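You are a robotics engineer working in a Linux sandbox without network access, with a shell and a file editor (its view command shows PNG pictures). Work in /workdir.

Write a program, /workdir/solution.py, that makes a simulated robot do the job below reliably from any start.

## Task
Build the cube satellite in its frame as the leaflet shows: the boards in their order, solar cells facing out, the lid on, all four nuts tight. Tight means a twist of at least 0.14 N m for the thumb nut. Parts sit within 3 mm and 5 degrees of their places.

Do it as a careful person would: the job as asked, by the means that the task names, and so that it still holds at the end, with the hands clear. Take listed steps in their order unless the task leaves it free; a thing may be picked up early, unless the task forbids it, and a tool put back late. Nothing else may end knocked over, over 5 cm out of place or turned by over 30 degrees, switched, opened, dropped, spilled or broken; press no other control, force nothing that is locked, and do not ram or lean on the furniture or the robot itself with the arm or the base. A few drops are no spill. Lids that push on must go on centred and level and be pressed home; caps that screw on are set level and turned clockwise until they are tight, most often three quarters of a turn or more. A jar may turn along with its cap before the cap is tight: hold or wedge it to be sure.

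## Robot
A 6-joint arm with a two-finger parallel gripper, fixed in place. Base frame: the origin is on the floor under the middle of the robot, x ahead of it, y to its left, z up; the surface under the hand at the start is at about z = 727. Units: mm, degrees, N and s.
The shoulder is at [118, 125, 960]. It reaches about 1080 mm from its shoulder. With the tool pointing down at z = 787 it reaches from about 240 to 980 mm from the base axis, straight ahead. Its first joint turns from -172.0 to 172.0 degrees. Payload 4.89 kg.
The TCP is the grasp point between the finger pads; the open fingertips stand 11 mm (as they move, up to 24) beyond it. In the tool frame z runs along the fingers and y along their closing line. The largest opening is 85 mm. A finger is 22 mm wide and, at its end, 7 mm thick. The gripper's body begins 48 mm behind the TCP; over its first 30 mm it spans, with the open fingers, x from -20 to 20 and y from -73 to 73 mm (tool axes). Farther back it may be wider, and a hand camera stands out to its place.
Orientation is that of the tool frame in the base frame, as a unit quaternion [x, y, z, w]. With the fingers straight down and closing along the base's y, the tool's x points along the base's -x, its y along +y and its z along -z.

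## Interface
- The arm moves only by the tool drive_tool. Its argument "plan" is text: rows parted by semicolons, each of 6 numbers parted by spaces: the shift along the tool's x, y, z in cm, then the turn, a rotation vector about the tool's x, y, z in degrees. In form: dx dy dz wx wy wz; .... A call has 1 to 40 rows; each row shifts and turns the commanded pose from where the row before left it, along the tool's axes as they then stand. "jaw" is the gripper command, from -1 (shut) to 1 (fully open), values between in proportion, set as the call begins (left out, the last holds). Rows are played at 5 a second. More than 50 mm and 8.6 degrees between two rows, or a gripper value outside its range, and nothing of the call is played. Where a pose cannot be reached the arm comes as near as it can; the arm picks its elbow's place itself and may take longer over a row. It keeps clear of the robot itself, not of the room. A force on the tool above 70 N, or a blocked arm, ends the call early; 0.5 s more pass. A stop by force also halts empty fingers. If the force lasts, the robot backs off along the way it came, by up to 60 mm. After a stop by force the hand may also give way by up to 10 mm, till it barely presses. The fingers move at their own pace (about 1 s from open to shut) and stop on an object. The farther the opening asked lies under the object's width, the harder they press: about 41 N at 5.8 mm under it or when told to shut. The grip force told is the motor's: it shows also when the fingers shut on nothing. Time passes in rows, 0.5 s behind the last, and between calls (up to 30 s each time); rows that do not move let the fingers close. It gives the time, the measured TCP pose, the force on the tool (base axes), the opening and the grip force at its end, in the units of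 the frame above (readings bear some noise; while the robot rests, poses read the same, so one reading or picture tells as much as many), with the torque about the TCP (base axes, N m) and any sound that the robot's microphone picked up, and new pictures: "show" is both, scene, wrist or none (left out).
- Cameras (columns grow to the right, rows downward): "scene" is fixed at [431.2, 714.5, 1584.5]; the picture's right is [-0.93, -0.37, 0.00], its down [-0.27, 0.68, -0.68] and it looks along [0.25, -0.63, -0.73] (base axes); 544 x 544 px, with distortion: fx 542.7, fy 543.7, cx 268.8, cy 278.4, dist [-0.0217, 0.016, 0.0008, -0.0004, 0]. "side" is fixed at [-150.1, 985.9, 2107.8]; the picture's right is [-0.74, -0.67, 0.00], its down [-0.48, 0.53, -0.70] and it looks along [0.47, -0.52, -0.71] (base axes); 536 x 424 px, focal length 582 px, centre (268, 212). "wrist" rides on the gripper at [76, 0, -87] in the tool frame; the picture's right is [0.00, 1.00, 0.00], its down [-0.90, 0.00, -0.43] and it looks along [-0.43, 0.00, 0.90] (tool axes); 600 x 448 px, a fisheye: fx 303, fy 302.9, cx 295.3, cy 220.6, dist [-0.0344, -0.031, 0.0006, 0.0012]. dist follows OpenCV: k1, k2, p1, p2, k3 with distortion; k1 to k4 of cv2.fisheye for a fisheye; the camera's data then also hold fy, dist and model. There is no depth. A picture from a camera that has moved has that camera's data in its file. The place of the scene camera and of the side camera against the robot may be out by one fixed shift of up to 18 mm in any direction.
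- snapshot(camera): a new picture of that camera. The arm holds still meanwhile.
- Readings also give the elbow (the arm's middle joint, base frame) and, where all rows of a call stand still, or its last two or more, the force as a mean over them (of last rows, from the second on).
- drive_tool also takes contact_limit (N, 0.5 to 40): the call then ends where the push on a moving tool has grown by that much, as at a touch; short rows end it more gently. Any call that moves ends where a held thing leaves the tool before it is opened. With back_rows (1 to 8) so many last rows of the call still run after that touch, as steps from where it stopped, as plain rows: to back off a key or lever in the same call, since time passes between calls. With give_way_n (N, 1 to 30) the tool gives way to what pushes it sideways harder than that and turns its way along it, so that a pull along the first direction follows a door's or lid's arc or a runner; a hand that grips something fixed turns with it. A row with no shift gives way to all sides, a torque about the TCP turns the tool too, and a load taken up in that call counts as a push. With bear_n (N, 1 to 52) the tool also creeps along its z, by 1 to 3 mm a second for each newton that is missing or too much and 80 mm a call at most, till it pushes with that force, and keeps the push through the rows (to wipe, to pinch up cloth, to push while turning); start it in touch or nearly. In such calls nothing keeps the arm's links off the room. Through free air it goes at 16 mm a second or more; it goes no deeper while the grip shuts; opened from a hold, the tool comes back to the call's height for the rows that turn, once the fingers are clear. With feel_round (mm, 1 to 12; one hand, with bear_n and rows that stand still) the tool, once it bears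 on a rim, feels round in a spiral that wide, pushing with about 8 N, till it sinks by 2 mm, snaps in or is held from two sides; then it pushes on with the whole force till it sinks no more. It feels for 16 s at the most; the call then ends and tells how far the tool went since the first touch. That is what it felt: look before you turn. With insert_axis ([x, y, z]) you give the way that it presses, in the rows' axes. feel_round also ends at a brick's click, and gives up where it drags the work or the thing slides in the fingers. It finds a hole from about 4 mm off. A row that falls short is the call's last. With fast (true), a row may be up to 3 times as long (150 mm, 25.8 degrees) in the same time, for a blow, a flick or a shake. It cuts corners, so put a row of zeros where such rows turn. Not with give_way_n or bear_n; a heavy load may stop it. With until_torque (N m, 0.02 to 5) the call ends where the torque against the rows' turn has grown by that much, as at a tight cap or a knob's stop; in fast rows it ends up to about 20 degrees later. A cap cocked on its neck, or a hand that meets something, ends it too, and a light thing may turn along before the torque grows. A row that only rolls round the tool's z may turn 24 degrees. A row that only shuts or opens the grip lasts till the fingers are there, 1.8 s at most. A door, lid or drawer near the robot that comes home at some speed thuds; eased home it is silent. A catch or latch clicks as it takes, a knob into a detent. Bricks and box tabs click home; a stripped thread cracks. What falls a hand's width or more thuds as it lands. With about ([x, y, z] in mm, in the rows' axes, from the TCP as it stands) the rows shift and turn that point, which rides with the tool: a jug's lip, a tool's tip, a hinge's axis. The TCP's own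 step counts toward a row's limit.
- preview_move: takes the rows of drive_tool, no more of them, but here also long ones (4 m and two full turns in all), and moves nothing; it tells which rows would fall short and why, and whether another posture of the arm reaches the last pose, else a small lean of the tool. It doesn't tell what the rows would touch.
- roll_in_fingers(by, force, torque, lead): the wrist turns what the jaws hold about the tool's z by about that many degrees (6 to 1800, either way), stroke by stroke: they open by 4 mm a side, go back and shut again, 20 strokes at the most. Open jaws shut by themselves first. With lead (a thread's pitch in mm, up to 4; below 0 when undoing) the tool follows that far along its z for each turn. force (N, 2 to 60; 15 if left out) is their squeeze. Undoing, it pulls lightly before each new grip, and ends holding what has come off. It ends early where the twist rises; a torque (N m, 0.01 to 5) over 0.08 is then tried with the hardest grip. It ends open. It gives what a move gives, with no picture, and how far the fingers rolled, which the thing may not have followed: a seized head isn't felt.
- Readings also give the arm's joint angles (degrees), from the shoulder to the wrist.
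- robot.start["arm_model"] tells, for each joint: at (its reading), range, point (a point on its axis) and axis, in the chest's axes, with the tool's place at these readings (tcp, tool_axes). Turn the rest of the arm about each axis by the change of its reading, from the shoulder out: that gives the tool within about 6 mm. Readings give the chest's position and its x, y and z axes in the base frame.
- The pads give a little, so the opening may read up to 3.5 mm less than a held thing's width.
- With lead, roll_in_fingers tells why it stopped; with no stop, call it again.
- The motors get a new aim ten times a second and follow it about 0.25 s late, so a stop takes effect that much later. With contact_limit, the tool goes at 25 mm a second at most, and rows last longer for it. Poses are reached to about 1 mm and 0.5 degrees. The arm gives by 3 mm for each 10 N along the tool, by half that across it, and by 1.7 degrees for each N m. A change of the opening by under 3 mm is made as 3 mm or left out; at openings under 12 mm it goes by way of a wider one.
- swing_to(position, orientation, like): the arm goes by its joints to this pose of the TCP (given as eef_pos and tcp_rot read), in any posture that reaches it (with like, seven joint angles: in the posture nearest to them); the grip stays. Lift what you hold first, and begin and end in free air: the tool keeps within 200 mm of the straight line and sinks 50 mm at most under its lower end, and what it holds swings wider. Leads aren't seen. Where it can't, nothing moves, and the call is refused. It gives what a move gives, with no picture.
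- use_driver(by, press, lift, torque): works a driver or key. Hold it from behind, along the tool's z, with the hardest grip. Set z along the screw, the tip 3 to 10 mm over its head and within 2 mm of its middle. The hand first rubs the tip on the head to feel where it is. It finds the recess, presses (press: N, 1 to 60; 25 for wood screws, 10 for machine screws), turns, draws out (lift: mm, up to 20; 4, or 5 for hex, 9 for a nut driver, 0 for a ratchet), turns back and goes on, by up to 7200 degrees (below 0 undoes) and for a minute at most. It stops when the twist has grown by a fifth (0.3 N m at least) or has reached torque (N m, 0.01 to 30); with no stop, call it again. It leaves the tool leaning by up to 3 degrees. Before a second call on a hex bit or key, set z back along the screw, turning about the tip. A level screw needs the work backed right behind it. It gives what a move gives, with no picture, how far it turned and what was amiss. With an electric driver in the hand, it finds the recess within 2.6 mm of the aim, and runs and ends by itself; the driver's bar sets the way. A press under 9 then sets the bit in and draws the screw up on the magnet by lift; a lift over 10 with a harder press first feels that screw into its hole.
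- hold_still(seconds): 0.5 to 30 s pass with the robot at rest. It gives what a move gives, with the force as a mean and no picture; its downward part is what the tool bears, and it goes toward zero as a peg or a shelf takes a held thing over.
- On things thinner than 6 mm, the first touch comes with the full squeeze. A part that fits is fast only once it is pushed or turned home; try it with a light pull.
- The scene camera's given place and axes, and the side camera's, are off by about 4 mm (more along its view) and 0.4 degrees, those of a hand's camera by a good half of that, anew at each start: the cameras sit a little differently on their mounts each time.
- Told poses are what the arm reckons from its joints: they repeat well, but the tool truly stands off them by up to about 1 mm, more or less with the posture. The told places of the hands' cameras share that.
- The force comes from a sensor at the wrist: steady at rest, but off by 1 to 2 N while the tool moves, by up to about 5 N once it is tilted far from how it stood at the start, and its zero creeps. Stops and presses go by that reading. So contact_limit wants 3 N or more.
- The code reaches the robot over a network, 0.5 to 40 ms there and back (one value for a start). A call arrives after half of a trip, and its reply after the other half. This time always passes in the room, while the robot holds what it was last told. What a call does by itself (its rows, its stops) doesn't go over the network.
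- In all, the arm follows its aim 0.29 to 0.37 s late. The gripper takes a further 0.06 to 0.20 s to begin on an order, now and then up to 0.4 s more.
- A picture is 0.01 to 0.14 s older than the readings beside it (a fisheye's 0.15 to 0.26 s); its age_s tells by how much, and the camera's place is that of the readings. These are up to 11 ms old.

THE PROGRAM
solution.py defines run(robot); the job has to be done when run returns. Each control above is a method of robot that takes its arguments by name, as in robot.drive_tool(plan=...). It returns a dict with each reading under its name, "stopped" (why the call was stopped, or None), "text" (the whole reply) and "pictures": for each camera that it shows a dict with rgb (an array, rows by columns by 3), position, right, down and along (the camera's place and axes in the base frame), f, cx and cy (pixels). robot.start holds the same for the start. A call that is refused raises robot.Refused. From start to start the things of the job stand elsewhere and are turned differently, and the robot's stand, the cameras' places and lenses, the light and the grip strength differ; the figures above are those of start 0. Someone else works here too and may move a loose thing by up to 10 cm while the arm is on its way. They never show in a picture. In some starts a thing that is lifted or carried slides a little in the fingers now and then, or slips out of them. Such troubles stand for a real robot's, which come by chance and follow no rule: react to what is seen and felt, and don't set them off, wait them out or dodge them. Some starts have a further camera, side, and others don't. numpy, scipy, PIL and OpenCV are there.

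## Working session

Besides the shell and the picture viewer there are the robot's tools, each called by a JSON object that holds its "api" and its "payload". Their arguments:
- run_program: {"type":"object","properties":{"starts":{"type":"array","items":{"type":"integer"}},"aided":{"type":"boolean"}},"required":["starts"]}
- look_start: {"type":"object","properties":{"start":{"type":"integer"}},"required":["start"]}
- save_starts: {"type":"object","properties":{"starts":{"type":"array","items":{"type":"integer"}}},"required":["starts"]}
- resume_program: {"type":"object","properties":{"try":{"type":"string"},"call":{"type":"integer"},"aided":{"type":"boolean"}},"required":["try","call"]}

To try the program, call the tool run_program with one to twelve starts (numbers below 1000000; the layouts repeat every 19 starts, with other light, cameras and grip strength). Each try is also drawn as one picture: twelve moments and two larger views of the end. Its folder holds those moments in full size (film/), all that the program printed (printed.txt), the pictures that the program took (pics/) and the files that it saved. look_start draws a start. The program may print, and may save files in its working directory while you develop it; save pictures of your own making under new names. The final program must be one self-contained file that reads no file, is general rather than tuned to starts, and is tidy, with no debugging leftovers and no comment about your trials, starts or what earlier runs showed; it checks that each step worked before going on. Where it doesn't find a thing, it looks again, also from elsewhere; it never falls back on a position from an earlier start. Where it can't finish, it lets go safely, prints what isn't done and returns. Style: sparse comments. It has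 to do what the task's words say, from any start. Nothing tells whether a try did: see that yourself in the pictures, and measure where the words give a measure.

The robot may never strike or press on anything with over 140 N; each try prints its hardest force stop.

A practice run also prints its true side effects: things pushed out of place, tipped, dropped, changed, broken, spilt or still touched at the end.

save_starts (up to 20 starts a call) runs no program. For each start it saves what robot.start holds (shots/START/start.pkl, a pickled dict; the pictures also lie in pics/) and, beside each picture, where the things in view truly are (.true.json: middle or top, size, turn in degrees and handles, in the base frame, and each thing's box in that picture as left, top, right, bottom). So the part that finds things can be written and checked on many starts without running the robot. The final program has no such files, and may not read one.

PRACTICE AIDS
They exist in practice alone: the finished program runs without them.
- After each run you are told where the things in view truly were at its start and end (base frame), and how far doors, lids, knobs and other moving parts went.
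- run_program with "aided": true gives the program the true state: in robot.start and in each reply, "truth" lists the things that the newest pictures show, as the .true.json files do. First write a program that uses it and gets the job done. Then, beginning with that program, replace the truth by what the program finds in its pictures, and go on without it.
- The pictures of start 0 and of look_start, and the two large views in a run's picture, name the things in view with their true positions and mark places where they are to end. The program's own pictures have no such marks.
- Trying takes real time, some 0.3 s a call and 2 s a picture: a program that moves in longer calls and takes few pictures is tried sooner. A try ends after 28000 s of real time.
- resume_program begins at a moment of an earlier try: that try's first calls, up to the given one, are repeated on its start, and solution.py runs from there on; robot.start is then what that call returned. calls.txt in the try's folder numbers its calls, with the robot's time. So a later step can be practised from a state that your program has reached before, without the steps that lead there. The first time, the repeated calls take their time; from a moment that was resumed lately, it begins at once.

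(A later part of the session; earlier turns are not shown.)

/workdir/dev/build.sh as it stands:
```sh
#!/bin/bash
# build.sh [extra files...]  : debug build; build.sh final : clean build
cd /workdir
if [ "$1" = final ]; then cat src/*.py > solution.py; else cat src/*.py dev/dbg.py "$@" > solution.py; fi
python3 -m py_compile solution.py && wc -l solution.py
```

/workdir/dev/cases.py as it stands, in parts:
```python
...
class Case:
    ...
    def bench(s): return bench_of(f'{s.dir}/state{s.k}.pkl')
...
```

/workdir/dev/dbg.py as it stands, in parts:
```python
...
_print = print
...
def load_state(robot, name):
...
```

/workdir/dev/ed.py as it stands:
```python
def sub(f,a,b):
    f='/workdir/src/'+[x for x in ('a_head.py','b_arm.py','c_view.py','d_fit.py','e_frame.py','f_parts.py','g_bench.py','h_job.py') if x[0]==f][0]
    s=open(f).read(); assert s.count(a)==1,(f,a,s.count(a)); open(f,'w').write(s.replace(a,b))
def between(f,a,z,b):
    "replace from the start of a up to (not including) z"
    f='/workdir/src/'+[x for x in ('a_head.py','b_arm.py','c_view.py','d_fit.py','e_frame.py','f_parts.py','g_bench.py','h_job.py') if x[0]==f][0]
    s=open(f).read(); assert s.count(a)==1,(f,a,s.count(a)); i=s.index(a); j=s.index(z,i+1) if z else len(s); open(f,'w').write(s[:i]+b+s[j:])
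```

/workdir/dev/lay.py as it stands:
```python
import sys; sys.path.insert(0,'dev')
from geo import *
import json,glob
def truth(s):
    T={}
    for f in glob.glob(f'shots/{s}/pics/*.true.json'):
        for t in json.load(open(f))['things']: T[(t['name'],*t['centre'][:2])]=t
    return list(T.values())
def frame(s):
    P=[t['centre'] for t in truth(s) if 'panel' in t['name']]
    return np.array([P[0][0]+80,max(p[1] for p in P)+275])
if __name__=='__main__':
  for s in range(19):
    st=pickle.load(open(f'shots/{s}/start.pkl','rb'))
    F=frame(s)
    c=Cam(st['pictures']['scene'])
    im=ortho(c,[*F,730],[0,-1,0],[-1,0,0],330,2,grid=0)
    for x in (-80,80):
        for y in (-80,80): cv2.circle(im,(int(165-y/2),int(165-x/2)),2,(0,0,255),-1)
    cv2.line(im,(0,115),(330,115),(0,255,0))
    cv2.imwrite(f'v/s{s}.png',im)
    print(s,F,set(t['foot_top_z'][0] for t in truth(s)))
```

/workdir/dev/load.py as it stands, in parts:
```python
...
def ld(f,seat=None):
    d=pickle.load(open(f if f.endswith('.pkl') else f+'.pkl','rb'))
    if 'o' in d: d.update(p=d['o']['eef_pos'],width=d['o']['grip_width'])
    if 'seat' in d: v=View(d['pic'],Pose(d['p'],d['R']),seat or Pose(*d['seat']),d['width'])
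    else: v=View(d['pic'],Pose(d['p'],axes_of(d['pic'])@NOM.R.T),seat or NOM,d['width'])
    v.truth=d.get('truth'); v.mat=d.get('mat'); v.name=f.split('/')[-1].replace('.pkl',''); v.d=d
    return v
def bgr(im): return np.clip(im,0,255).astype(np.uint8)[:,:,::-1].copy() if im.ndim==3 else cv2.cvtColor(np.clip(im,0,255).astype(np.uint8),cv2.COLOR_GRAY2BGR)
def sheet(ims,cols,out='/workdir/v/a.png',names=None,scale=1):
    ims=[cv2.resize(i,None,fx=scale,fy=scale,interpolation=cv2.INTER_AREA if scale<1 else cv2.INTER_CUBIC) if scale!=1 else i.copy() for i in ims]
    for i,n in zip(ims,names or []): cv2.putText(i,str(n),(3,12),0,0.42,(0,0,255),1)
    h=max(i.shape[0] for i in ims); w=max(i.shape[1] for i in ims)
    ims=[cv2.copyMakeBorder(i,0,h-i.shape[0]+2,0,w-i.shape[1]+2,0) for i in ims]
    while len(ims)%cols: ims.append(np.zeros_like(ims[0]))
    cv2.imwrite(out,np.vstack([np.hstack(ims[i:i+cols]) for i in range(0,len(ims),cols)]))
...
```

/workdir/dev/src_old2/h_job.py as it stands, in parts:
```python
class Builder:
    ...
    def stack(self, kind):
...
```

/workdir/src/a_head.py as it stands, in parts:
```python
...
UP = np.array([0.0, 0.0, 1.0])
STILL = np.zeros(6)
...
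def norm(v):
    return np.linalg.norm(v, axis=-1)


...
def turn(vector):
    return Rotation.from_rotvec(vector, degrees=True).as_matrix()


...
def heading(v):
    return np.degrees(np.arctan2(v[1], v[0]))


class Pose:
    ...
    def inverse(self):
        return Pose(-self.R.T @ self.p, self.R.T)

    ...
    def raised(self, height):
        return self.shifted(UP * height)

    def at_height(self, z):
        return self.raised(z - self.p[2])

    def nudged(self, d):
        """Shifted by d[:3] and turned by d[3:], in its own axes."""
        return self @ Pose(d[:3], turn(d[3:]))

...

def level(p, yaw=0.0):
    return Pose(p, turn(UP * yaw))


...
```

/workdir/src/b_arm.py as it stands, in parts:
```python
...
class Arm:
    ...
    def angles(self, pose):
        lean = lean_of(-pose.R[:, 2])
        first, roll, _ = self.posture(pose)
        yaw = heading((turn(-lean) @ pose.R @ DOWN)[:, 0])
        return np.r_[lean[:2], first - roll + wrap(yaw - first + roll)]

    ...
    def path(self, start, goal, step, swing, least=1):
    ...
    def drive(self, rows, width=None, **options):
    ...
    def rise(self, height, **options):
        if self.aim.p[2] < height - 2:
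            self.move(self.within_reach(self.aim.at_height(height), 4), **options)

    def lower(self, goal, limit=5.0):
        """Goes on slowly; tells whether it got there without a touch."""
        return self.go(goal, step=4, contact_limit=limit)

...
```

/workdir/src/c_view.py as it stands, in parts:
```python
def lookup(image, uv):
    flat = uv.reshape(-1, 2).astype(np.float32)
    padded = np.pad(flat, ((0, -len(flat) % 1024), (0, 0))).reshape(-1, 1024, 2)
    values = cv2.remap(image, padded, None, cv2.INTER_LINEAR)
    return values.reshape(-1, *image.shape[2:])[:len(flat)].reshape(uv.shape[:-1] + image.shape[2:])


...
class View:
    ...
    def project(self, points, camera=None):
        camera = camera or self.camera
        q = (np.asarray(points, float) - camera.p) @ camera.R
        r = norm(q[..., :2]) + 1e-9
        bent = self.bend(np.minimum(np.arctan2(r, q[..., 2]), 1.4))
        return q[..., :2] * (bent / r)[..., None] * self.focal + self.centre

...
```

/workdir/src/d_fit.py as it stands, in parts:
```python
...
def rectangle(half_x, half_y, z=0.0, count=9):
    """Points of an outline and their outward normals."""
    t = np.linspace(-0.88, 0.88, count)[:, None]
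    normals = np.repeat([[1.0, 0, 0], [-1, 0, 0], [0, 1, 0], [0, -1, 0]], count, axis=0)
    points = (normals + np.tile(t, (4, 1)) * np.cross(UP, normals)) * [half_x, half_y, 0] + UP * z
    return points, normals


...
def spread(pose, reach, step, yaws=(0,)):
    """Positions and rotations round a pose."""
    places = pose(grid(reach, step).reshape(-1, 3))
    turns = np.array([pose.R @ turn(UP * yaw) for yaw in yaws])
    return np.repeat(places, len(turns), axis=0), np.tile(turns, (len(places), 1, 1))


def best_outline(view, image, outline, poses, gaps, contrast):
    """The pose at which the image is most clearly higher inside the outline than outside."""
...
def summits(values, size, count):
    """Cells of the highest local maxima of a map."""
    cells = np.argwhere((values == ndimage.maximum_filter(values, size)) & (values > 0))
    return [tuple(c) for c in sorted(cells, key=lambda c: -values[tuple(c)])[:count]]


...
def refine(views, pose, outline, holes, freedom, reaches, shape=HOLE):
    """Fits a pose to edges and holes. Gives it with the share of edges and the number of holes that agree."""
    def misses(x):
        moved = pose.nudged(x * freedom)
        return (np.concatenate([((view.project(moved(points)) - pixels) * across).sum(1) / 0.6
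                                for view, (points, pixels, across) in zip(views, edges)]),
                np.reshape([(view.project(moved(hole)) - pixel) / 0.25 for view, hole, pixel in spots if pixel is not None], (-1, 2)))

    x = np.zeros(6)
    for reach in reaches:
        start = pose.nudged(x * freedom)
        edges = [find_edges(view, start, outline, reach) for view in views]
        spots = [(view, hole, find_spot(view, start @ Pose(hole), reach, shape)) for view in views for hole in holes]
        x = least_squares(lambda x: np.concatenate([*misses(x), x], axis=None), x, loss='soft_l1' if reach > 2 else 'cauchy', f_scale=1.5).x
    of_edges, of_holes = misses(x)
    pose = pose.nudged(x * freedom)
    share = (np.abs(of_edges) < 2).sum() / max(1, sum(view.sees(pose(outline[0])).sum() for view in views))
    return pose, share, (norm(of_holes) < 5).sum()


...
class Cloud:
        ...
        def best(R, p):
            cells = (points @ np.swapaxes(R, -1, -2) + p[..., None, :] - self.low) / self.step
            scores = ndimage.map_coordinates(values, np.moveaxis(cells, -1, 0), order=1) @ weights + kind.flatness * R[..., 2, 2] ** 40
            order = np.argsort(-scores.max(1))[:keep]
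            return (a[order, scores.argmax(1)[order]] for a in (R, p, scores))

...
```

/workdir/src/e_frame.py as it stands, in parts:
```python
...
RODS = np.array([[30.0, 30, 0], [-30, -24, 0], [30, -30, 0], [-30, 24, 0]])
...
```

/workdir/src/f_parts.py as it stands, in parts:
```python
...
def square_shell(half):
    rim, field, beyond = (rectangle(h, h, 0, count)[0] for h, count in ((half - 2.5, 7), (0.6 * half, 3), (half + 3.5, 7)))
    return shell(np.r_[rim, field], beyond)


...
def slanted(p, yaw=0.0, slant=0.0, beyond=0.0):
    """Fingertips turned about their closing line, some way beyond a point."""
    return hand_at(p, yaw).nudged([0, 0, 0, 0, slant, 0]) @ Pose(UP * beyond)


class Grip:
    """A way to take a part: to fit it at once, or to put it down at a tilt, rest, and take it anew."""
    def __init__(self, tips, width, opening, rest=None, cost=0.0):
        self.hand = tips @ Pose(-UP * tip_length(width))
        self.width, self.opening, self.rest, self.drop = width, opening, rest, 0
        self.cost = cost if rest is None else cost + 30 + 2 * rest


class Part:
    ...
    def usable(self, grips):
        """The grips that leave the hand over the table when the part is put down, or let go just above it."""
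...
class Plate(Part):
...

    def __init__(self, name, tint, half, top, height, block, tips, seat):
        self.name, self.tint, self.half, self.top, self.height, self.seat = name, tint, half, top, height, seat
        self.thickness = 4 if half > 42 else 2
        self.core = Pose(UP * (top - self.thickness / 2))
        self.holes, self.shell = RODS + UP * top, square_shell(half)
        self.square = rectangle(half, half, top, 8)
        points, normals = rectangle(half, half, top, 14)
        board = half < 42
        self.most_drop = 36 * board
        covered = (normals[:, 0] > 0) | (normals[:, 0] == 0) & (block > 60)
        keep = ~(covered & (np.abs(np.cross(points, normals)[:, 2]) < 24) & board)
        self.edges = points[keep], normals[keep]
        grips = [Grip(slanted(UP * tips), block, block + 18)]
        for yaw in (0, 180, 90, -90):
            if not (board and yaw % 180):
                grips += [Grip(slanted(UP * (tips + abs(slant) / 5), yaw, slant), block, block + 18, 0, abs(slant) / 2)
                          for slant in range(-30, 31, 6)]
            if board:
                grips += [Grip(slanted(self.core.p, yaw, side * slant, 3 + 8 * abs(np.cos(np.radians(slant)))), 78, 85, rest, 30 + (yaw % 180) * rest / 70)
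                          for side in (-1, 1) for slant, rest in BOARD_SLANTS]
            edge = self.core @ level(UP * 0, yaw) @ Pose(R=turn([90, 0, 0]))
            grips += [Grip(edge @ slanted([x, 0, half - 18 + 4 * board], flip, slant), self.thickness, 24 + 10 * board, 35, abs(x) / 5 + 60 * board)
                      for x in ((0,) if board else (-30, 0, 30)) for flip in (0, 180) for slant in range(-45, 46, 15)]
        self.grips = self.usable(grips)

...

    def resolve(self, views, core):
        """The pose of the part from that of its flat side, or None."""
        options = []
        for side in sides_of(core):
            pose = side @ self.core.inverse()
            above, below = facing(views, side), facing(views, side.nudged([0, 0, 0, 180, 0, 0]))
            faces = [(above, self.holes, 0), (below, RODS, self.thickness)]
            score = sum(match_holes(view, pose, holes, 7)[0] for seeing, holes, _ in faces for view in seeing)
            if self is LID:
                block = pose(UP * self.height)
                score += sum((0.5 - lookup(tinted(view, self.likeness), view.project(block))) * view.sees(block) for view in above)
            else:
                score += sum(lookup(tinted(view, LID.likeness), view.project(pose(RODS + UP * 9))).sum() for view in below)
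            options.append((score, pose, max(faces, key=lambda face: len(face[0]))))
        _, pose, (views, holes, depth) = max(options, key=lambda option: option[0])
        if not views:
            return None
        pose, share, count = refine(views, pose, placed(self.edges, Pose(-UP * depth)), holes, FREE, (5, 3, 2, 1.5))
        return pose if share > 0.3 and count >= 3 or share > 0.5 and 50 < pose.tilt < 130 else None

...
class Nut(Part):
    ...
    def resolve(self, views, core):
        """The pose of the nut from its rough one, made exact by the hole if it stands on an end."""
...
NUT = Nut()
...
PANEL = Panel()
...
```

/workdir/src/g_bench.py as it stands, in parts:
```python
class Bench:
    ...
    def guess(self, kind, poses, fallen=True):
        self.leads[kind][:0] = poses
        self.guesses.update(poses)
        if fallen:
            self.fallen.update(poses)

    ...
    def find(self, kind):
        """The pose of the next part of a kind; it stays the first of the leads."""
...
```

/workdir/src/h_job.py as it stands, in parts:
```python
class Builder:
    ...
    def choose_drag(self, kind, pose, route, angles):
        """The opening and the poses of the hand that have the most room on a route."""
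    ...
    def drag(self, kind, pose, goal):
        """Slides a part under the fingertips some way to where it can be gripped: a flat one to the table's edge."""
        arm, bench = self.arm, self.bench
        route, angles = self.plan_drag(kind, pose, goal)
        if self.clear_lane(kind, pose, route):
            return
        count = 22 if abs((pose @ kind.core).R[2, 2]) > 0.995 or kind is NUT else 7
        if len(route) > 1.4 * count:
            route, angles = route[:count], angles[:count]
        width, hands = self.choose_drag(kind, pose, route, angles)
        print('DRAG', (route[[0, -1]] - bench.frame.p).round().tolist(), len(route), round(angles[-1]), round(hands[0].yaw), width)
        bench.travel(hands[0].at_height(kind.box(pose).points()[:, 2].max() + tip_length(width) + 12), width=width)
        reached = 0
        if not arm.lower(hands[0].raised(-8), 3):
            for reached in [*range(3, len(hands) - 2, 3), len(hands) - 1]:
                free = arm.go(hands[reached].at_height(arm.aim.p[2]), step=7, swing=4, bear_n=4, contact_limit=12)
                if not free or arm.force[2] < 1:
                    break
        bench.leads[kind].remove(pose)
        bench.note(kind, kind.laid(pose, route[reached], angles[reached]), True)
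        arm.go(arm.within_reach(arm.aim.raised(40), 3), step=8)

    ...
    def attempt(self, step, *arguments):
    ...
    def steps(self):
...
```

```bash
cd /workdir; python3 - <<'E'
import sys; sys.path.insert(0,'dev')
from ed import *
sub('h',"""        count = 22 if abs((pose @ kind.core).R[2, 2]) > 0.995 or kind is NUT else 7
""","""        sloping = abs((pose @ kind.core).R[2, 2]) < 0.995 and kind is not NUT
        count, step = (7, 2) if sloping else (22, 7)
""")
sub('h',"""        if not arm.lower(hands[0].raised(-8), 3):
            for reached""","""        if not arm.lower(hands[0].raised(-8), 3):
            arm.drive([STILL] * 3, bear_n=4)
            for reached""")
sub('h',"step=7, swing=4, bear_n=4","step=step, swing=4, bear_n=4")
E
cat > dev/x4.py <<'E'
def run(robot):
    b = load_state(robot, '/workdir/runs/037_start3/state5.pkl'); arm, bench = b.arm, b.bench
    near = bench.leads[PANEL].pop(0)
    core = Pose(bench.frame.p + [-131, -371.7, 27.5])
    bench.guess(PANEL, [core @ PANEL.core.inverse()])
    arm.rise(bench.table + 240)
    b.attempt(*b.steps()[5][1:])
E
dev/build.sh dev/x4.py
```

```text
1858 solution.py
```

{"api": "resume_program", "payload": {"try": "037_start3", "call": 709, "aided": true}}

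```text
start 3: the program ran to its end; ended at 4491 s after 1558 calls; force stops 0; side effects: none; picture: runs/038_start3/film.png
truly, at the start (base frame, mm): battery board middle [973.0, 321.0, 749.0], turned -38.0 degrees; computer board middle [843.0, 372.0, 747.0], turned 96.0 degrees; radio board middle [615.0, 247.0, 746.0], turned 130.0 degrees; solar panel middle [785.0, -205.0, 776.0], turned -180.0 degrees; solar panel middle [785.0, -251.0, 776.0], turned -180.0 degrees; solar panel middle [785.0, -299.0, 776.0], turned 180.0 degrees; solar panel middle [785.0, -345.0, 776.0], turned -180.0 degrees; antenna lid middle [664.0, -57.0, 735.0], turned -7.0 degrees; thumb nut middle [713.0, 293.0, 738.0], turned 143.0 degrees; thumb nut middle [894.0, 210.0, 738.0], turned -119.0 degrees; thumb nut middle [706.0, 164.0, 738.0], turned 147.0 degrees; thumb nut middle [787.0, 190.0, 738.0], turned 145.0 degrees
truly, at the end (base frame, mm): battery board middle [865.0, 70.0, 765.0], turned -90.0 degrees; computer board middle [865.0, 70.0, 787.0], turned -90.0 degrees; radio board middle [865.0, 71.0, 810.0], turned -90.0 degrees; solar panel middle [912.0, 70.0, 787.0], turned 90.0 degrees; solar panel middle [865.0, 117.0, 787.0], turned 0.0 degrees; solar panel middle [865.0, 23.0, 787.0], turned 0.0 degrees; solar panel middle [785.0, -346.0, 776.0], turned -180.0 degrees; antenna lid middle [616.0, -12.0, 735.0], turned 0.0 degrees; thumb nut middle [713.0, 293.0, 738.0], turned 143.0 degrees; thumb nut middle [894.0, 210.0, 738.0], turned -119.0 degrees; thumb nut middle [706.0, 164.0, 738.0], turned 147.0 degrees; thumb nut middle [787.0, 190.0, 738.0], turned 145.0 degrees; leaflet middle [1075.0, -43.0, 860.0], turned -93.0 degrees
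Trouble: the solar panel can't be taken the right way round.
Trouble: the solar panel can't be taken the right way round.
Trouble: the solar panel can't be taken the right way round.
```

```bash
cd /workdir; python3 dev/ev.py 038_start3 'DRAG' 0 1 22 | cut -c1-150; python3 dev/ev.py 038_start3 'DRAG' 20 1 8 | cut -c1-150; python3 - <<'E'
import sys; sys.path.insert(0,'dev')
from load import *
fs=sorted(glob.glob('runs/038_start3/*examine*.pkl'))[:4]
sheet([bgr(ld(f).rgb) for f in fs],2,scale=0.9)
E
```

```text
FOUND solar panel [-131.6 -371.9   27.3] 26 -1
DRAG [[-132.0, -372.0, 0.0], [-188.0, -351.0, 0.0]] 7 0 100 0
1291 drag>lower [733.8 -301.5 784.1] a [0.2 -0.1 -79.6] F [-0.5 0.2 -0.9] w 0.0 g 26.3 @ 11: touch
1293 drag [734.1 -301.5 783.1] a [0.2 -0.1 -79.6] F [-1.6 0.8 4.] w 0.0 g 26.3 
1296 drag [706. -296.4 773.7] a [-0.1 0.1 -79.4] F [0.7 0.2 0.8] w 0.0 g 26.4 
1298 drag [705.6 -296.4 813.1] a [-0.1 0.1 -79.4] F [0.5 -1.1 -2.1] w 0.0 g 26.0 
EXAMINE solar panel 0.64 [-133. -372.   28.] 25 008_examine_round
FOUND solar panel [-132.  -371.8   27.4] 26 179
DRAG [[-132.0, -372.0, 0.0], [-188.0, -351.0, 0.0]] 7 0 100 0
1335 drag>lower [733.2 -301.2 783.8] a [0.2 -0.1 -79.4] F [-0.1 -0.7 -0.5] w 0.0 g 27.1 @ 11: touch
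1336 drag [733. -301.3 783.] a [0. -0.3 -79.4] F [-0. -1.6 3.4] w 0.0 g 26.6 
1339 drag [707. -297. 774.4] a [-0. 0.2 -79.4] F [1. -0.5 0.4] w 0.0 g 26.8 
1341 drag [706.5 -297. 814.2] a [-0. 0.2 -79.4] F [0.1 -0.6 -1.9] w 0.0 g 26.1 
EXAMINE solar panel 0.64 [-133. -372.   28.] 25 012_examine_round
FOUND solar panel [-132.2 -371.7   27.1] 26 -1
DRAG [[-132.0, -372.0, 0.0], [-188.0, -351.0, 0.0]] 7 0 100 0
1377 drag>lower [733.1 -301.7 784.1] a [0. -0.2 -79.4] F [-0.1 -0.4 -0.3] w 0.0 g 26.2 @ 11: touch
1378 drag [733. -301.6 783.3] a [-0.1 -0.2 -79.4] F [-0.4 -0.5 3.5] w 0.0 g 26.8 
1382 drag [707.1 -295.9 774.3] a [-0. 0.2 -79.8] F [0.5 -0.3 -0.4] w 0.0 g 26.6 
1383 drag [706.9 -296.1 813.7] a [-0. 0.3 -79.8] F [0.2 -0.4 -2.4] w 0.0 g 27.1 
EXAMINE solar panel 0.64 [-133. -372.   28.] 25 016_examine_round
FOUND solar panel [-132.5 -371.8   27.1] 26 179
DRAG [[-133.0, -372.0, 0.0], [-188.0, -351.0, 0.0]] 7 0 100 0
1420 drag>lower [733. -301.7 783.9] a [0. -0.2 -79.6] F [-0.4 -0.3 -0.5] w 0.0 g 25.8 @ 11: touch
FOUND solar panel [-137.7 -371.5   26.4] 25 -1
DRAG [[-138.0, -372.0, 0.0], [-198.0, -344.0, 0.0]] 7 -2 145 0
2420 drag>lower [727.5 -301. 782.8] a [0.2 -0.1 -34.9] F [0.2 -0.8 -0.8] w 0.0 g 24.7 @ 11: touch
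2422 drag [727.8 -301.4 781.9] a [0.1 -0.1 -34.9] F [-1.1 0.1 3.7] w 0.0 g 23.1 
2426 drag [695.9 -292.8 771.] a [-0.3 -0. -34.8] F [1.3 -0.3 0.2] w 0.0 g 25.3 
2428 drag [695.5 -292.7 809.9] a [-0.2 0.1 -34.8] F [0.2 -0.9 -2.4] w 0.0 g 25.0 
EXAMINE solar panel 0.62 [-139. -372.   27.] 24 132_examine_round
FOUND solar panel [-138.  -371.7   26.5] 25 -1
DRAG [[-138.0, -372.0, 0.0], [-198.0, -344.0, 0.0]] 7 -2 145 0
2467 drag>lower [727.2 -301.7 782.8] a [-0.3 -0. -34.6] F [-0.1 -1.3 -0.2] w 0.0 g 25.7 @ 11: touch
```

View /workdir/v/a.png

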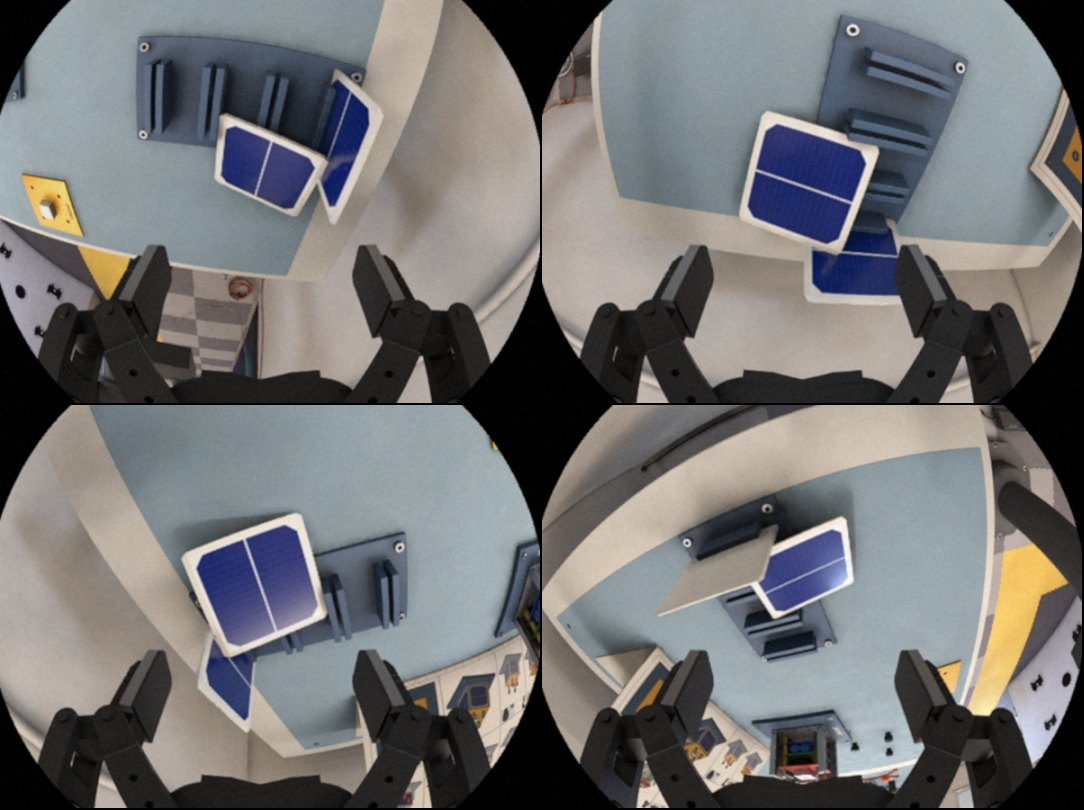

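```bash
cd /workdir; python3 - <<'E'
import sys; sys.path.insert(0,'dev')
from ed import *
sub('h',"""        sloping = abs((pose @ kind.core).R[2, 2]) < 0.995 and kind is not NUT
        count, step = (7, 2) if sloping else (22, 7)
""","""        normal = (pose @ kind.core).R[:, 2]
        sloping = abs(normal[2]) < 0.995 and kind is not NUT
        count, step = (7, 2) if sloping else (22, 7)
        uphill = -50 * normal[2] * normal * [1, 1, 0] * sloping
""")
sub('h',"self.choose_drag(kind, pose, route, angles)\n","self.choose_drag(kind, pose, route + uphill, angles)\n")
E
cat > dev/x4.py <<'E'
def run(robot):
    b = load_state(robot, '/workdir/runs/037_start3/state5.pkl'); arm, bench = b.arm, b.bench
    near = bench.leads[PANEL].pop(0)
    core = Pose(bench.frame.p + [-131, -371.7, 27.5])
    bench.guess(PANEL, [core @ PANEL.core.inverse()])
    arm.rise(bench.table + 240)
    goal = b.steps()[5][3]
    for k in range(6):
        pose = bench.find(PANEL); c = pose @ PANEL.core
        _print('at', (c.p - bench.frame.p).round(1), round(c.tilt), c.R[:, 2].round(2))
        if abs(c.R[2, 2]) > 0.995: break
        b.drag(PANEL, pose, goal)
E
dev/build.sh dev/x4.py
```

```text
1865 solution.py
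```

{"api": "resume_program", "payload": {"try": "037_start3", "call": 709, "aided": true}}

```text
start 3: the program ran to its end; ended at 1424 s after 96 calls; force stops 0; side effects: none; picture: runs/039_start3/film.png
truly, at the start (base frame, mm): battery board middle [973.0, 321.0, 749.0], turned -38.0 degrees; computer board middle [843.0, 372.0, 747.0], turned 96.0 degrees; radio board middle [615.0, 247.0, 746.0], turned 130.0 degrees; solar panel middle [785.0, -205.0, 776.0], turned -180.0 degrees; solar panel middle [785.0, -251.0, 776.0], turned -180.0 degrees; solar panel middle [785.0, -299.0, 776.0], turned 180.0 degrees; solar panel middle [785.0, -345.0, 776.0], turned -180.0 degrees; antenna lid middle [664.0, -57.0, 735.0], turned -7.0 degrees; thumb nut middle [713.0, 293.0, 738.0], turned 143.0 degrees; thumb nut middle [894.0, 210.0, 738.0], turned -119.0 degrees; thumb nut middle [706.0, 164.0, 738.0], turned 147.0 degrees; thumb nut middle [787.0, 190.0, 738.0], turned 145.0 degrees
truly, at the end (base frame, mm): battery board middle [865.0, 70.0, 765.0], turned -90.0 degrees; computer board middle [865.0, 70.0, 787.0], turned -90.0 degrees; radio board middle [865.0, 71.0, 810.0], turned -90.0 degrees; solar panel middle [912.0, 70.0, 787.0], turned 90.0 degrees; solar panel middle [865.0, 117.0, 787.0], turned 0.0 degrees; solar panel middle [708.0, -294.0, 732.0], turned 163.0 degrees; solar panel middle [785.0, -346.0, 776.0], turned -180.0 degrees; antenna lid middle [616.0, -12.0, 735.0], turned 0.0 degrees; thumb nut middle [713.0, 293.0, 738.0], turned 143.0 degrees; thumb nut middle [894.0, 210.0, 738.0], turned -119.0 degrees; thumb nut middle [706.0, 164.0, 738.0], turned 147.0 degrees; thumb nut middle [787.0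, 190.0, 738.0], turned 145.0 degrees
at [-131.7 -371.8   27.3] 26 [-0.27  0.34  0.9 ]
at [-136.6 -370.4   26.8] 25 [-0.23  0.36  0.9 ]
at [-142.4 -367.4   26.1] 25 [-0.18  0.38  0.91]
at [-156.9 -363.8    5.6] 4 [-0.06 -0.    1.  ]
```

```bash
cd /workdir; rm -rf dev/src_dbg; cp -r src dev/src_dbg; sed -i -E "/^ *print\('(PUSH|ENTER|GAP|RUN|TIGHT|NUTFOOT|FOUND|GRIP|DRAG|STRAYS|EXAMINE|EDGE)'/d" src/*.py; grep -n "print(" src/*.py; awk 'length>120{print FILENAME":"FNR": "length}' src/*.py | wc -l; awk 'length>120{print FILENAME":"FNR": "$0}' src/*.py | cut -c5-; python3 -m pyflakes --version; cat dev/ed.py
```

```text
src/h_job.py:379:                print(f'Trouble: {trouble}.')
src/h_job.py:402:        print('The satellite is built.')
src/h_job.py:404:        print(f"Stopped: {trouble}. Not done: {', '.join(step[0] for step in steps)}.")
50
b_arm.py:80:         return (spare <= left < self.links - 190 and abs(roll) <= self.roll_limit - ease and abs(sideways) < np.cos(np.radians(17 + ease))
b_arm.py:122:         n = int(np.ceil(max(least, norm(goal.p - start.p) / step, norm(self.angles(goal) - self.angles(start)) / swing)))
c_view.py:56:         return seen if self.depth is None else seen & (lookup(self.depth, pixels / 2) > norm(points - self.camera.p) - 2)
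d_fit.py:117:                 np.reshape([(view.project(moved(hole)) - pixel) / 0.25 for view, hole, pixel in spots if pixel is not None], (-1, 2)))
d_fit.py:124:         x = least_squares(lambda x: np.concatenate([*misses(x), x], axis=None), x, loss='soft_l1' if reach > 2 else 'cauchy', f_scale=1.5).x
d_fit.py:145:     return np.r_[inside, outside], np.r_[np.full(len(inside), 1 / len(inside)), np.full(len(outside), -0.7 / len(outside))]
d_fit.py:153:         self.points = np.stack(np.meshgrid(*(np.arange(a, b + step, step) for a, b in zip(low, high)), indexing='ij'), -1)
d_fit.py:172:             scores = ndimage.map_coordinates(values, np.moveaxis(cells, -1, 0), order=1) @ weights + kind.flatness * R[..., 2, 2] ** 40
d_fit.py:180:         R, p, scores = best(np.repeat(kind.rotations[:, None], len(places), axis=1), np.tile(places, (len(kind.rotations), 1, 1)))
e_frame.py:22:     tries = [best_outline(view, pale, outline, spread(level([*places[cell][:2], table]), 30, 5, range(-45, 45, 5)), (3, 7), 0.15)
f_parts.py:14:     rim, field, beyond = (rectangle(h, h, 0, count)[0] for h, count in ((half - 2.5, 7), (0.6 * half, 3), (half + 3.5, 7)))
f_parts.py:20:     return [core.nudged([0, 0, 0, flip, 0, 0]).nudged([0, 0, 0, 0, 0, yaw]) for flip in (0, 180) for yaw in (0, 90, 180, 270)]
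f_parts.py:111:                 grips += [Grip(slanted(self.core.p, yaw, side * slant, 3 + 8 * abs(np.cos(np.radians(slant)))), 78, 85, rest, 30 + (yaw % 180) * rest / 70)
f_parts.py:114:             grips += [Grip(edge @ slanted([x, 0, half - 18 + 4 * board], flip, slant), self.thickness, 24 + 10 * board, 35, abs(x) / 5 + 60 * board)
f_parts.py:119:         return [Box(pose, self.half, self.half, self.top), Box(pose, 13, 13, self.height)] if self is LID else [self.box(pose)]
f_parts.py:125:         return violet(r, g, b) if self is BATTERY else ramp(self.tint(r, g, b), *(0.18, 0.3) if self is LID else (0.08, 0.22))
f_parts.py:137:                 score += sum((0.5 - lookup(tinted(view, self.likeness), view.project(block))) * view.sees(block) for view in above)
f_parts.py:139:                 score += sum(lookup(tinted(view, LID.likeness), view.project(pose(RODS + UP * 9))).sum() for view in below)
f_parts.py:167:         sides = sorted(((*match_holes(view, side, self.holes, 7), side) for side in sides_of(pose)[:4]), key=lambda t: -t[0])
f_parts.py:208:             grips += [Grip(slanted(UP * 10.5, 0, side * slant), 19, 36, 0, slant / 3) for slant in (8, 16, 24, 35, 45, 55)]
f_parts.py:229:             spots = [(view, find_spot(view, level(core.p + UP * 11), 4, NUT_HOLE if tilt == 0 else HOLE)) for view in views]
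f_parts.py:232:                 top = least_squares(lambda x: np.ravel([view.project(x) - pixel for view, pixel in spots]), core.p + UP * 11, loss='soft_l1').x
f_parts.py:266: BOARD_SLANTS = (0, 0), (15, 0), (30, 0), (45, 0), (55, 0), (75, 20), (90, 35), (100, 38), (110, 38), (120, 38), (130, 38), (179, 179)
f_parts.py:316:         spots = [(0, 54, 0)] + [(x, z, slant) for x in range(-30, 31, 10) for z in (64, 73) for slant in range(-45, 46, 15)]
f_parts.py:340:             return sum((lookup(tinted(view, violet), view.project(side(field))) - 0.4) @ view.sees(side(field)) for view in facing(views, side))
f_parts.py:352:                 fits.append((sum((0.5 - lookup(tinted(view, violet), view.project(line))) @ view.sees(line) for view in seeing), share, side))
f_parts.py:363:         score, pose = best_outline(view, image, placed(outline, FACE), spread(near, reach + 8, 1.5, (-3, 0, 3)), (1.5, 3), 0.5)
g_bench.py:39:         floor = self.table + (max([kind.height for kind, _ in self.loose() if kind is not PANEL], default=10) + 10 if len(load) else 80)
g_bench.py:44:             points = np.r_[arm.body(pose, arm.width, options.get('width', arm.width), every=3), pose(np.reshape(load, (-1, 3)))]
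g_bench.py:71:             tries = [arm.within_reach(level(place, yaw) @ Pose(R=turn([0, -15, 0])) @ hand_at(UP * d), 8, d) for d in distances]
g_bench.py:74:         crossings = [np.array([box.crossing(place, pose(arm.seat.p) - place) for box in self.built()]).T for pose in poses]
g_bench.py:104:         self.leaflet = Box(find_leaflet(views[0], self.frame)[1] @ Pose(R=LEAFLET_LEAN) @ Pose([22, 0, 0]), 25, 205, 340)
g_bench.py:109:         self.keep_out = [Box(self.frame @ Pose(middle), 1000, 1000, 2000) for middle in ([0, -1575, -500], [1410, 0, -500])]
g_bench.py:127:         hidden += [other.box(pose) for other, pose in self.loose() if other is PANEL or kind is NUT and other is not NUT]
g_bench.py:179:         cloud = Cloud(views, kind, np.r_[place[:2] - reach, self.table - 2 * step], np.r_[place[:2] + reach, self.table + 180], step)
g_bench.py:187:         votes = (cloud.blurred(0.4 * kind.half) - cloud.blurred(kind.half) - 0.04) * supported * (height > 0) * self.on_mat(cloud.points)
g_bench.py:188:         found = [self.make_out(kind, views, cloud.points[cell]) for cell in summits(votes, int(2 * kind.half / step) | 1, 8)]
g_bench.py:190:                  if score > kind.least_score and self.on_mat(core.p) and not self.is_known(kind, core, self.fitted + self.loose())]
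g_bench.py:210:             if norm((hint.p - place)[:2]) < 200 and all(norm((hint @ kind.core).p - (pose @ kind.core).p) > 10 for pose in poses):
g_bench.py:283:         toll = 1 + 400 * ramp(room, 12, -100) ** 2 + 8 * ramp(loose, 12, -30) + 3 * ramp(x - (self.edge or -300), 60, 10)
g_bench.py:288:             costs = np.min([padded[i:, j:][:len(costs), :len(costs)] + lengths[i, j] * toll for i, j in np.ndindex(3, 3)], axis=0)
h_job.py:33:                 cost += sum(40 for other in self.failed if norm(other.p - hand.p) < 12 and norm(vector_of(other.R.T @ hand.R)) < 25)
h_job.py:66:         if not grip.width - min(3.5, grip.width / 2) < arm.grip(0) < (grip.width + 2 if grip.rest is None else grip.opening - 4):
h_job.py:82:             if any(norm(off.p[:2]) < 4 and norm(vector_of(off.R)) < 10 and off.p[2] < kind.mouth - kind.seat - 2 for off in offsets):
h_job.py:100:             cells = [cell for cell in np.ndindex(costs.shape) if cell[0] > 24 and room[cell] > 15 and sum(cell) % 4 == 0]
h_job.py:105:         return [(cell, bench.frame([x, 10 * cell[1] - 500, 0]), angle) for cell in cells for angle in sorted(range(-90, 91, 10), key=abs)]
h_job.py:127:             if other is not PANEL and gaps.min() < min(1.25 * kind.half, gaps[0] - 5) and self.choose_grip(other, place, None):
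h_job.py:199:                     hands = [hand] + [hand @ self.held @ kind.grips[0].hand] * (isinstance(kind, Plate) and self.rest == 0)
h_job.py:298:             self.bench.travel(self.arm.within_reach(hand_at(goal(UP * (kind.mouth - kind.seat + kind.height + 35)), goal.yaw)), width=0)
h_job.py:388:         return steps + [(f'nut {k + 1}', self.screw_nut, frame @ Pose(rod + UP * NUT.seat)) for k, rod in enumerate(RODS)]
def sub(f,a,b):
    f='/workdir/src/'+[x for x in ('a_head.py','b_arm.py','c_view.py','d_fit.py','e_frame.py','f_parts.py','g_bench.py','h_job.py') if x[0]==f][0]
    s=open(f).read(); assert s.count(a)==1,(f,a,s.count(a)); open(f,'w').write(s.replace(a,b))
def between(f,a,z,b):
    "replace from the start of a up to (not including) z"
    f='/workdir/src/'+[x for x in ('a_head.py','b_arm.py','c_view.py','d_fit.py','e_frame.py','f_parts.py','g_bench.py','h_job.py') if x[0]==f][0]
    s=open(f).read(); assert s.count(a)==1,(f,a,s.count(a)); i=s.index(a); j=s.index(z,i+1) if z else len(s); open(f,'w').write(s[:i]+b+s[j:])
python3.13: No module named pyflakes
```

```bash
cd /workdir; rm -rf dev/src_old4; cp -r src dev/src_old4; python3 - <<'E'
import sys; sys.path.insert(0,'dev')
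from ed import *
# arm
sub('b',"""        return (spare <= left < self.links - 190 and abs(roll) <= self.roll_limit - ease and abs(sideways) < np.cos(np.radians(17 + ease))
                and -105 < np.degrees(np.arctan2(outward, -up)) < 65)""",
"""        return (spare <= left < self.links - 190 and abs(roll) <= self.roll_limit - ease
                and abs(sideways) < np.cos(np.radians(17 + ease)) and -105 < heading([-up, outward]) < 65)""")
sub('b',"""        n = int(np.ceil(max(least, norm(goal.p - start.p) / step, norm(self.angles(goal) - self.angles(start)) / swing)))
""","""        \"\"\"Rows from one pose to another, each of at most a step in mm and a swing in degrees.\"\"\"
        turning = norm(self.angles(goal) - self.angles(start))
        n = int(np.ceil(max(least, norm(goal.p - start.p) / step, turning / swing)))
""")
sub('c',"""        return seen if self.depth is None else seen & (lookup(self.depth, pixels / 2) > norm(points - self.camera.p) - 2)
""","""        if self.depth is None:
            return seen
        return seen & (lookup(self.depth, pixels / 2) > norm(points - self.camera.p) - 2)
""")
# fit
between('d',"        return (np.concatenate([((view.project(moved(points))","\n    x = np.zeros(6)","""        of_edges = [((view.project(moved(points)) - pixels) * across).sum(1)
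                    for view, (points, pixels, across) in zip(views, edges)]
        of_holes = [view.project(moved(hole)) - pixel for view, hole, pixel in spots if pixel is not None]
        return np.concatenate(of_edges) / 0.6, np.reshape(of_holes, (-1, 2)) / 0.25
""")
sub('d',"""        x = least_squares(lambda x: np.concatenate([*misses(x), x], axis=None), x, loss='soft_l1' if reach > 2 else 'cauchy', f_scale=1.5).x
""","""        loss = 'soft_l1' if reach > 2 else 'cauchy'
        x = least_squares(lambda x: np.concatenate([*misses(x), x], axis=None), x, loss=loss, f_scale=1.5).x
""")
sub('d',"""    return np.r_[inside, outside], np.r_[np.full(len(inside), 1 / len(inside)), np.full(len(outside), -0.7 / len(outside))]
""","""    counts = np.array([len(inside), len(outside)])
    return np.r_[inside, outside], np.repeat([1, -0.7] / counts, counts)
""")
sub('d',"""        self.points = np.stack(np.meshgrid(*(np.arange(a, b + step, step) for a, b in zip(low, high)), indexing='ij'), -1)
""","""        ticks = [np.arange(a, b + step, step) for a, b in zip(low, high)]
        self.points = np.stack(np.meshgrid(*ticks, indexing='ij'), -1)
""")
sub('d',"""order=1) @ weights + kind.flatness * R[..., 2, 2] ** 40
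""","""order=1) @ weights
            scores += kind.flatness * R[..., 2, 2] ** 40
""")
sub('d',"""        R, p, scores = best(np.repeat(kind.rotations[:, None], len(places), axis=1), np.tile(places, (len(kind.rotations), 1, 1)))
""","""        R, p, scores = best(np.repeat(kind.rotations[:, None], len(places), axis=1),
                            np.tile(places, (len(kind.rotations), 1, 1)))
""")
sub('e',"""    tries = [best_outline(view, pale, outline, spread(level([*places[cell][:2], table]), 30, 5, range(-45, 45, 5)), (3, 7), 0.15)
             for cell in summits(likeness, 15, 5)]
""","""    nears = [level(places[cell]).at_height(table) for cell in summits(likeness, 15, 5)]
    tries = [best_outline(view, pale, outline, spread(near, 30, 5, range(-45, 45, 5)), (3, 7), 0.15) for near in nears]
""")
# parts
sub('f',"""    rim, field, beyond = (rectangle(h, h, 0, count)[0] for h, count in ((half - 2.5, 7), (0.6 * half, 3), (half + 3.5, 7)))
""","""    squares = (half - 2.5, 7), (0.6 * half, 3), (half + 3.5, 7)
    rim, field, beyond = (rectangle(size, size, 0, count)[0] for size, count in squares)
""")
sub('f',"""    return [core.nudged([0, 0, 0, flip, 0, 0]).nudged([0, 0, 0, 0, 0, yaw]) for flip in (0, 180) for yaw in (0, 90, 180, 270)]
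""","""    return [core @ turned([flip, 0, 0]) @ turned(UP * yaw) for flip in (0, 180) for yaw in (0, 90, 180, 270)]
""")
sub('a',"""def level(p, yaw=0.0):""","""def turned(vector):
    return Pose(R=turn(vector))


def level(p, yaw=0.0):""")
between('f',"    def __init__(self, name, tint, half, top","    def resolve(self, views, core):\n        \"\"\"The pose of the part from that of its flat side",'''    def __init__(self, name, tint, top, height, block, tips, seat):
        self.name, self.tint, self.top, self.height, self.seat = name, tint, top, height, seat
        self.core = Pose(UP * (top - self.thickness / 2))
        self.holes, self.shell = RODS + UP * top, square_shell(self.half)
        self.square = rectangle(self.half, self.half, top, 8)
        self.edges = rectangle(self.half, self.half, top, 14)
        self.grips = self.usable([Grip(slanted(UP * tips), block, block + 18)] + self.spare_grips(block, tips))

    def block_grips(self, block, tips, yaws):
        return [Grip(slanted(UP * (tips + abs(slant) / 5), yaw, slant), block, block + 18, 0, abs(slant) / 2)
                for yaw in yaws for slant in range(-30, 31, 6)]

    def pinches(self, places, depth, opening, cost):
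        """Grips on the two faces, some way in from an edge."""
        edges = [self.core @ turned(UP * yaw) @ turned([90, 0, 0]) for yaw in QUARTERS]
        return [Grip(edge @ slanted([x, 0, self.half - depth], flip, slant), self.thickness, opening, 35, cost + abs(x) / 5)
                for edge in edges for x in places for flip in (0, 180) for slant in range(-45, 46, 15)]

''')
E
sed -n 88,185p src/f_parts.py
```

```text
class Plate(Part):
    """A flat square part with the four keyed holes and a block on top to take it by."""
    flatness = 0.05

    def __init__(self, name, tint, top, height, block, tips, seat):
        self.name, self.tint, self.top, self.height, self.seat = name, tint, top, height, seat
        self.core = Pose(UP * (top - self.thickness / 2))
        self.holes, self.shell = RODS + UP * top, square_shell(self.half)
        self.square = rectangle(self.half, self.half, top, 8)
        self.edges = rectangle(self.half, self.half, top, 14)
        self.grips = self.usable([Grip(slanted(UP * tips), block, block + 18)] + self.spare_grips(block, tips))

    def block_grips(self, block, tips, yaws):
        return [Grip(slanted(UP * (tips + abs(slant) / 5), yaw, slant), block, block + 18, 0, abs(slant) / 2)
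                for yaw in yaws for slant in range(-30, 31, 6)]

    def pinches(self, places, depth, opening, cost):
        """Grips on the two faces, some way in from an edge."""
        edges = [self.core @ turned(UP * yaw) @ turned([90, 0, 0]) for yaw in QUARTERS]
        return [Grip(edge @ slanted([x, 0, self.half - depth], flip, slant), self.thickness, opening, 35, cost + abs(x) / 5)
                for edge in edges for x in places for flip in (0, 180) for slant in range(-45, 46, 15)]

    def resolve(self, views, core):
        """The pose of the part from that of its flat side, or None."""
        options = []
        for side in sides_of(core):
            pose = side @ self.core.inverse()
            above, below = facing(views, side), facing(views, side.nudged([0, 0, 0, 180, 0, 0]))
            faces = [(above, self.holes, 0), (below, RODS, self.thickness)]
            score = sum(match_holes(view, pose, holes, 7)[0] for seeing, holes, _ in faces for view in seeing)
            if self is LID:
                block = pose(UP * self.height)
                score += sum((0.5 - lookup(tinted(view, self.likeness), view.project(block))) * view.sees(block) for view in above)
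            else:
                score += sum(lookup(tinted(view, LID.likeness), view.project(pose(RODS + UP * 9))).sum() for view in below)
            options.append((score, pose, max(faces, key=lambda face: len(face[0]))))
        _, pose, (views, holes, depth) = max(options, key=lambda option: option[0])
        if not views:
            return None
        pose, share, count = refine(views, pose, placed(self.edges, Pose(-UP * depth)), holes, FREE, (5, 3, 2, 1.5))
        return pose if share > 0.3 and count >= 3 or share > 0.5 and 50 < pose.tilt < 130 else None

    def sightings(self, view, table):
        """Rough places of what has the part's colour and shape, with a score."""
        image = tinted(view, self.tint)
        places = table_below(view, table + self.top, 4)
        amount = np.clip(lookup(image * view.clear, view.project(places)), 0, 0.5)
        likeness = ring_mean(amount, 22, self.half, 4) - ring_mean(amount, 1.45 * self.half, 1.9 * self.half, 4)
        found = []
        for cell in summits(likeness - 0.04, 15, 3):
            poses = spread(level([*places[cell][:2], table]), 16, 4, range(0, 90, 6))
            found.append(best_outline(view, image, self.square, poses, (3, 6), 0.15))
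        return [(score, pose) for score, pose in found if score > 0.4]

    def locate(self, view, near, reach):
        """The pose of the part if it lies near a place, else None."""
        image = tinted(view, self.tint)
        score, pose = best_outline(view, image, self.square, spread(near, reach, 3, range(0, 90, 5)), (3, 6), 0.15)
        if score < 0.4:
            return None
        pose = best_outline(view, image, self.square, spread(pose, 3, 1, range(-4, 5)), (1.5,), 0.3)[1]
        pose = refine([view], pose, self.square, [], ON_TABLE, (2.5,))[0]
        sides = sorted(((*match_holes(view, side, self.holes, 7), side) for side in sides_of(pose)[:4]), key=lambda t: -t[0])
        score, shift, side = sides[0]
        if score < max(2.7, sides[1][0] + 0.6):
            return None
        pose, share, holes = refine([view], side @ shift, self.edges, self.holes, ON_TABLE, (2, 1.5))
        return level(pose.p, pose.yaw) if holes >= 3 and share > 0.4 else None

    def in_hand(self, view, expected):
        """Where the held part sits in the tool's axes, or None if it isn't made out."""
        points, normals = rectangle(self.half, self.half, self.top, 22)
        front = points[:, 0] < (-18 if self is BATTERY else 12)
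        fits = [refine([view], (view.tool @ expected).raised(-sag), (points[front], normals[front]), self.holes[[1, 3]],
                       IN_FINGERS, (3, 2, 1.2), (*HOLE[:2], self is not LID)) for sag in (0, 3, 6, 10)]
        pose, share, holes = max(fits, key=lambda fit: fit[1] + 0.2 * fit[2])
        if share + 0.2 * holes < 0.75:
            return None
        pose = view.tool.inverse() @ pose
        slide = pose.p - expected.p
        return pose if slide[2] > 1.2 or abs(slide[0]) > 1.2 else expected


def darkness(view):
    return -np.log(cv2.GaussianBlur(view.rgb.mean(-1), (0, 0), 0.7) + 6)


def circle(radius, z):
    normals = np.array([turn(UP * a)[:, 0] for a in range(0, 360, 20)])
    return radius * normals + UP * z, normals


class Nut(Part):
    name, half, height, seat = 'thumb nut', 9.5, 22, 110
    count, least_score = 4, 0.47
    core = Pose(UP * 11)
```

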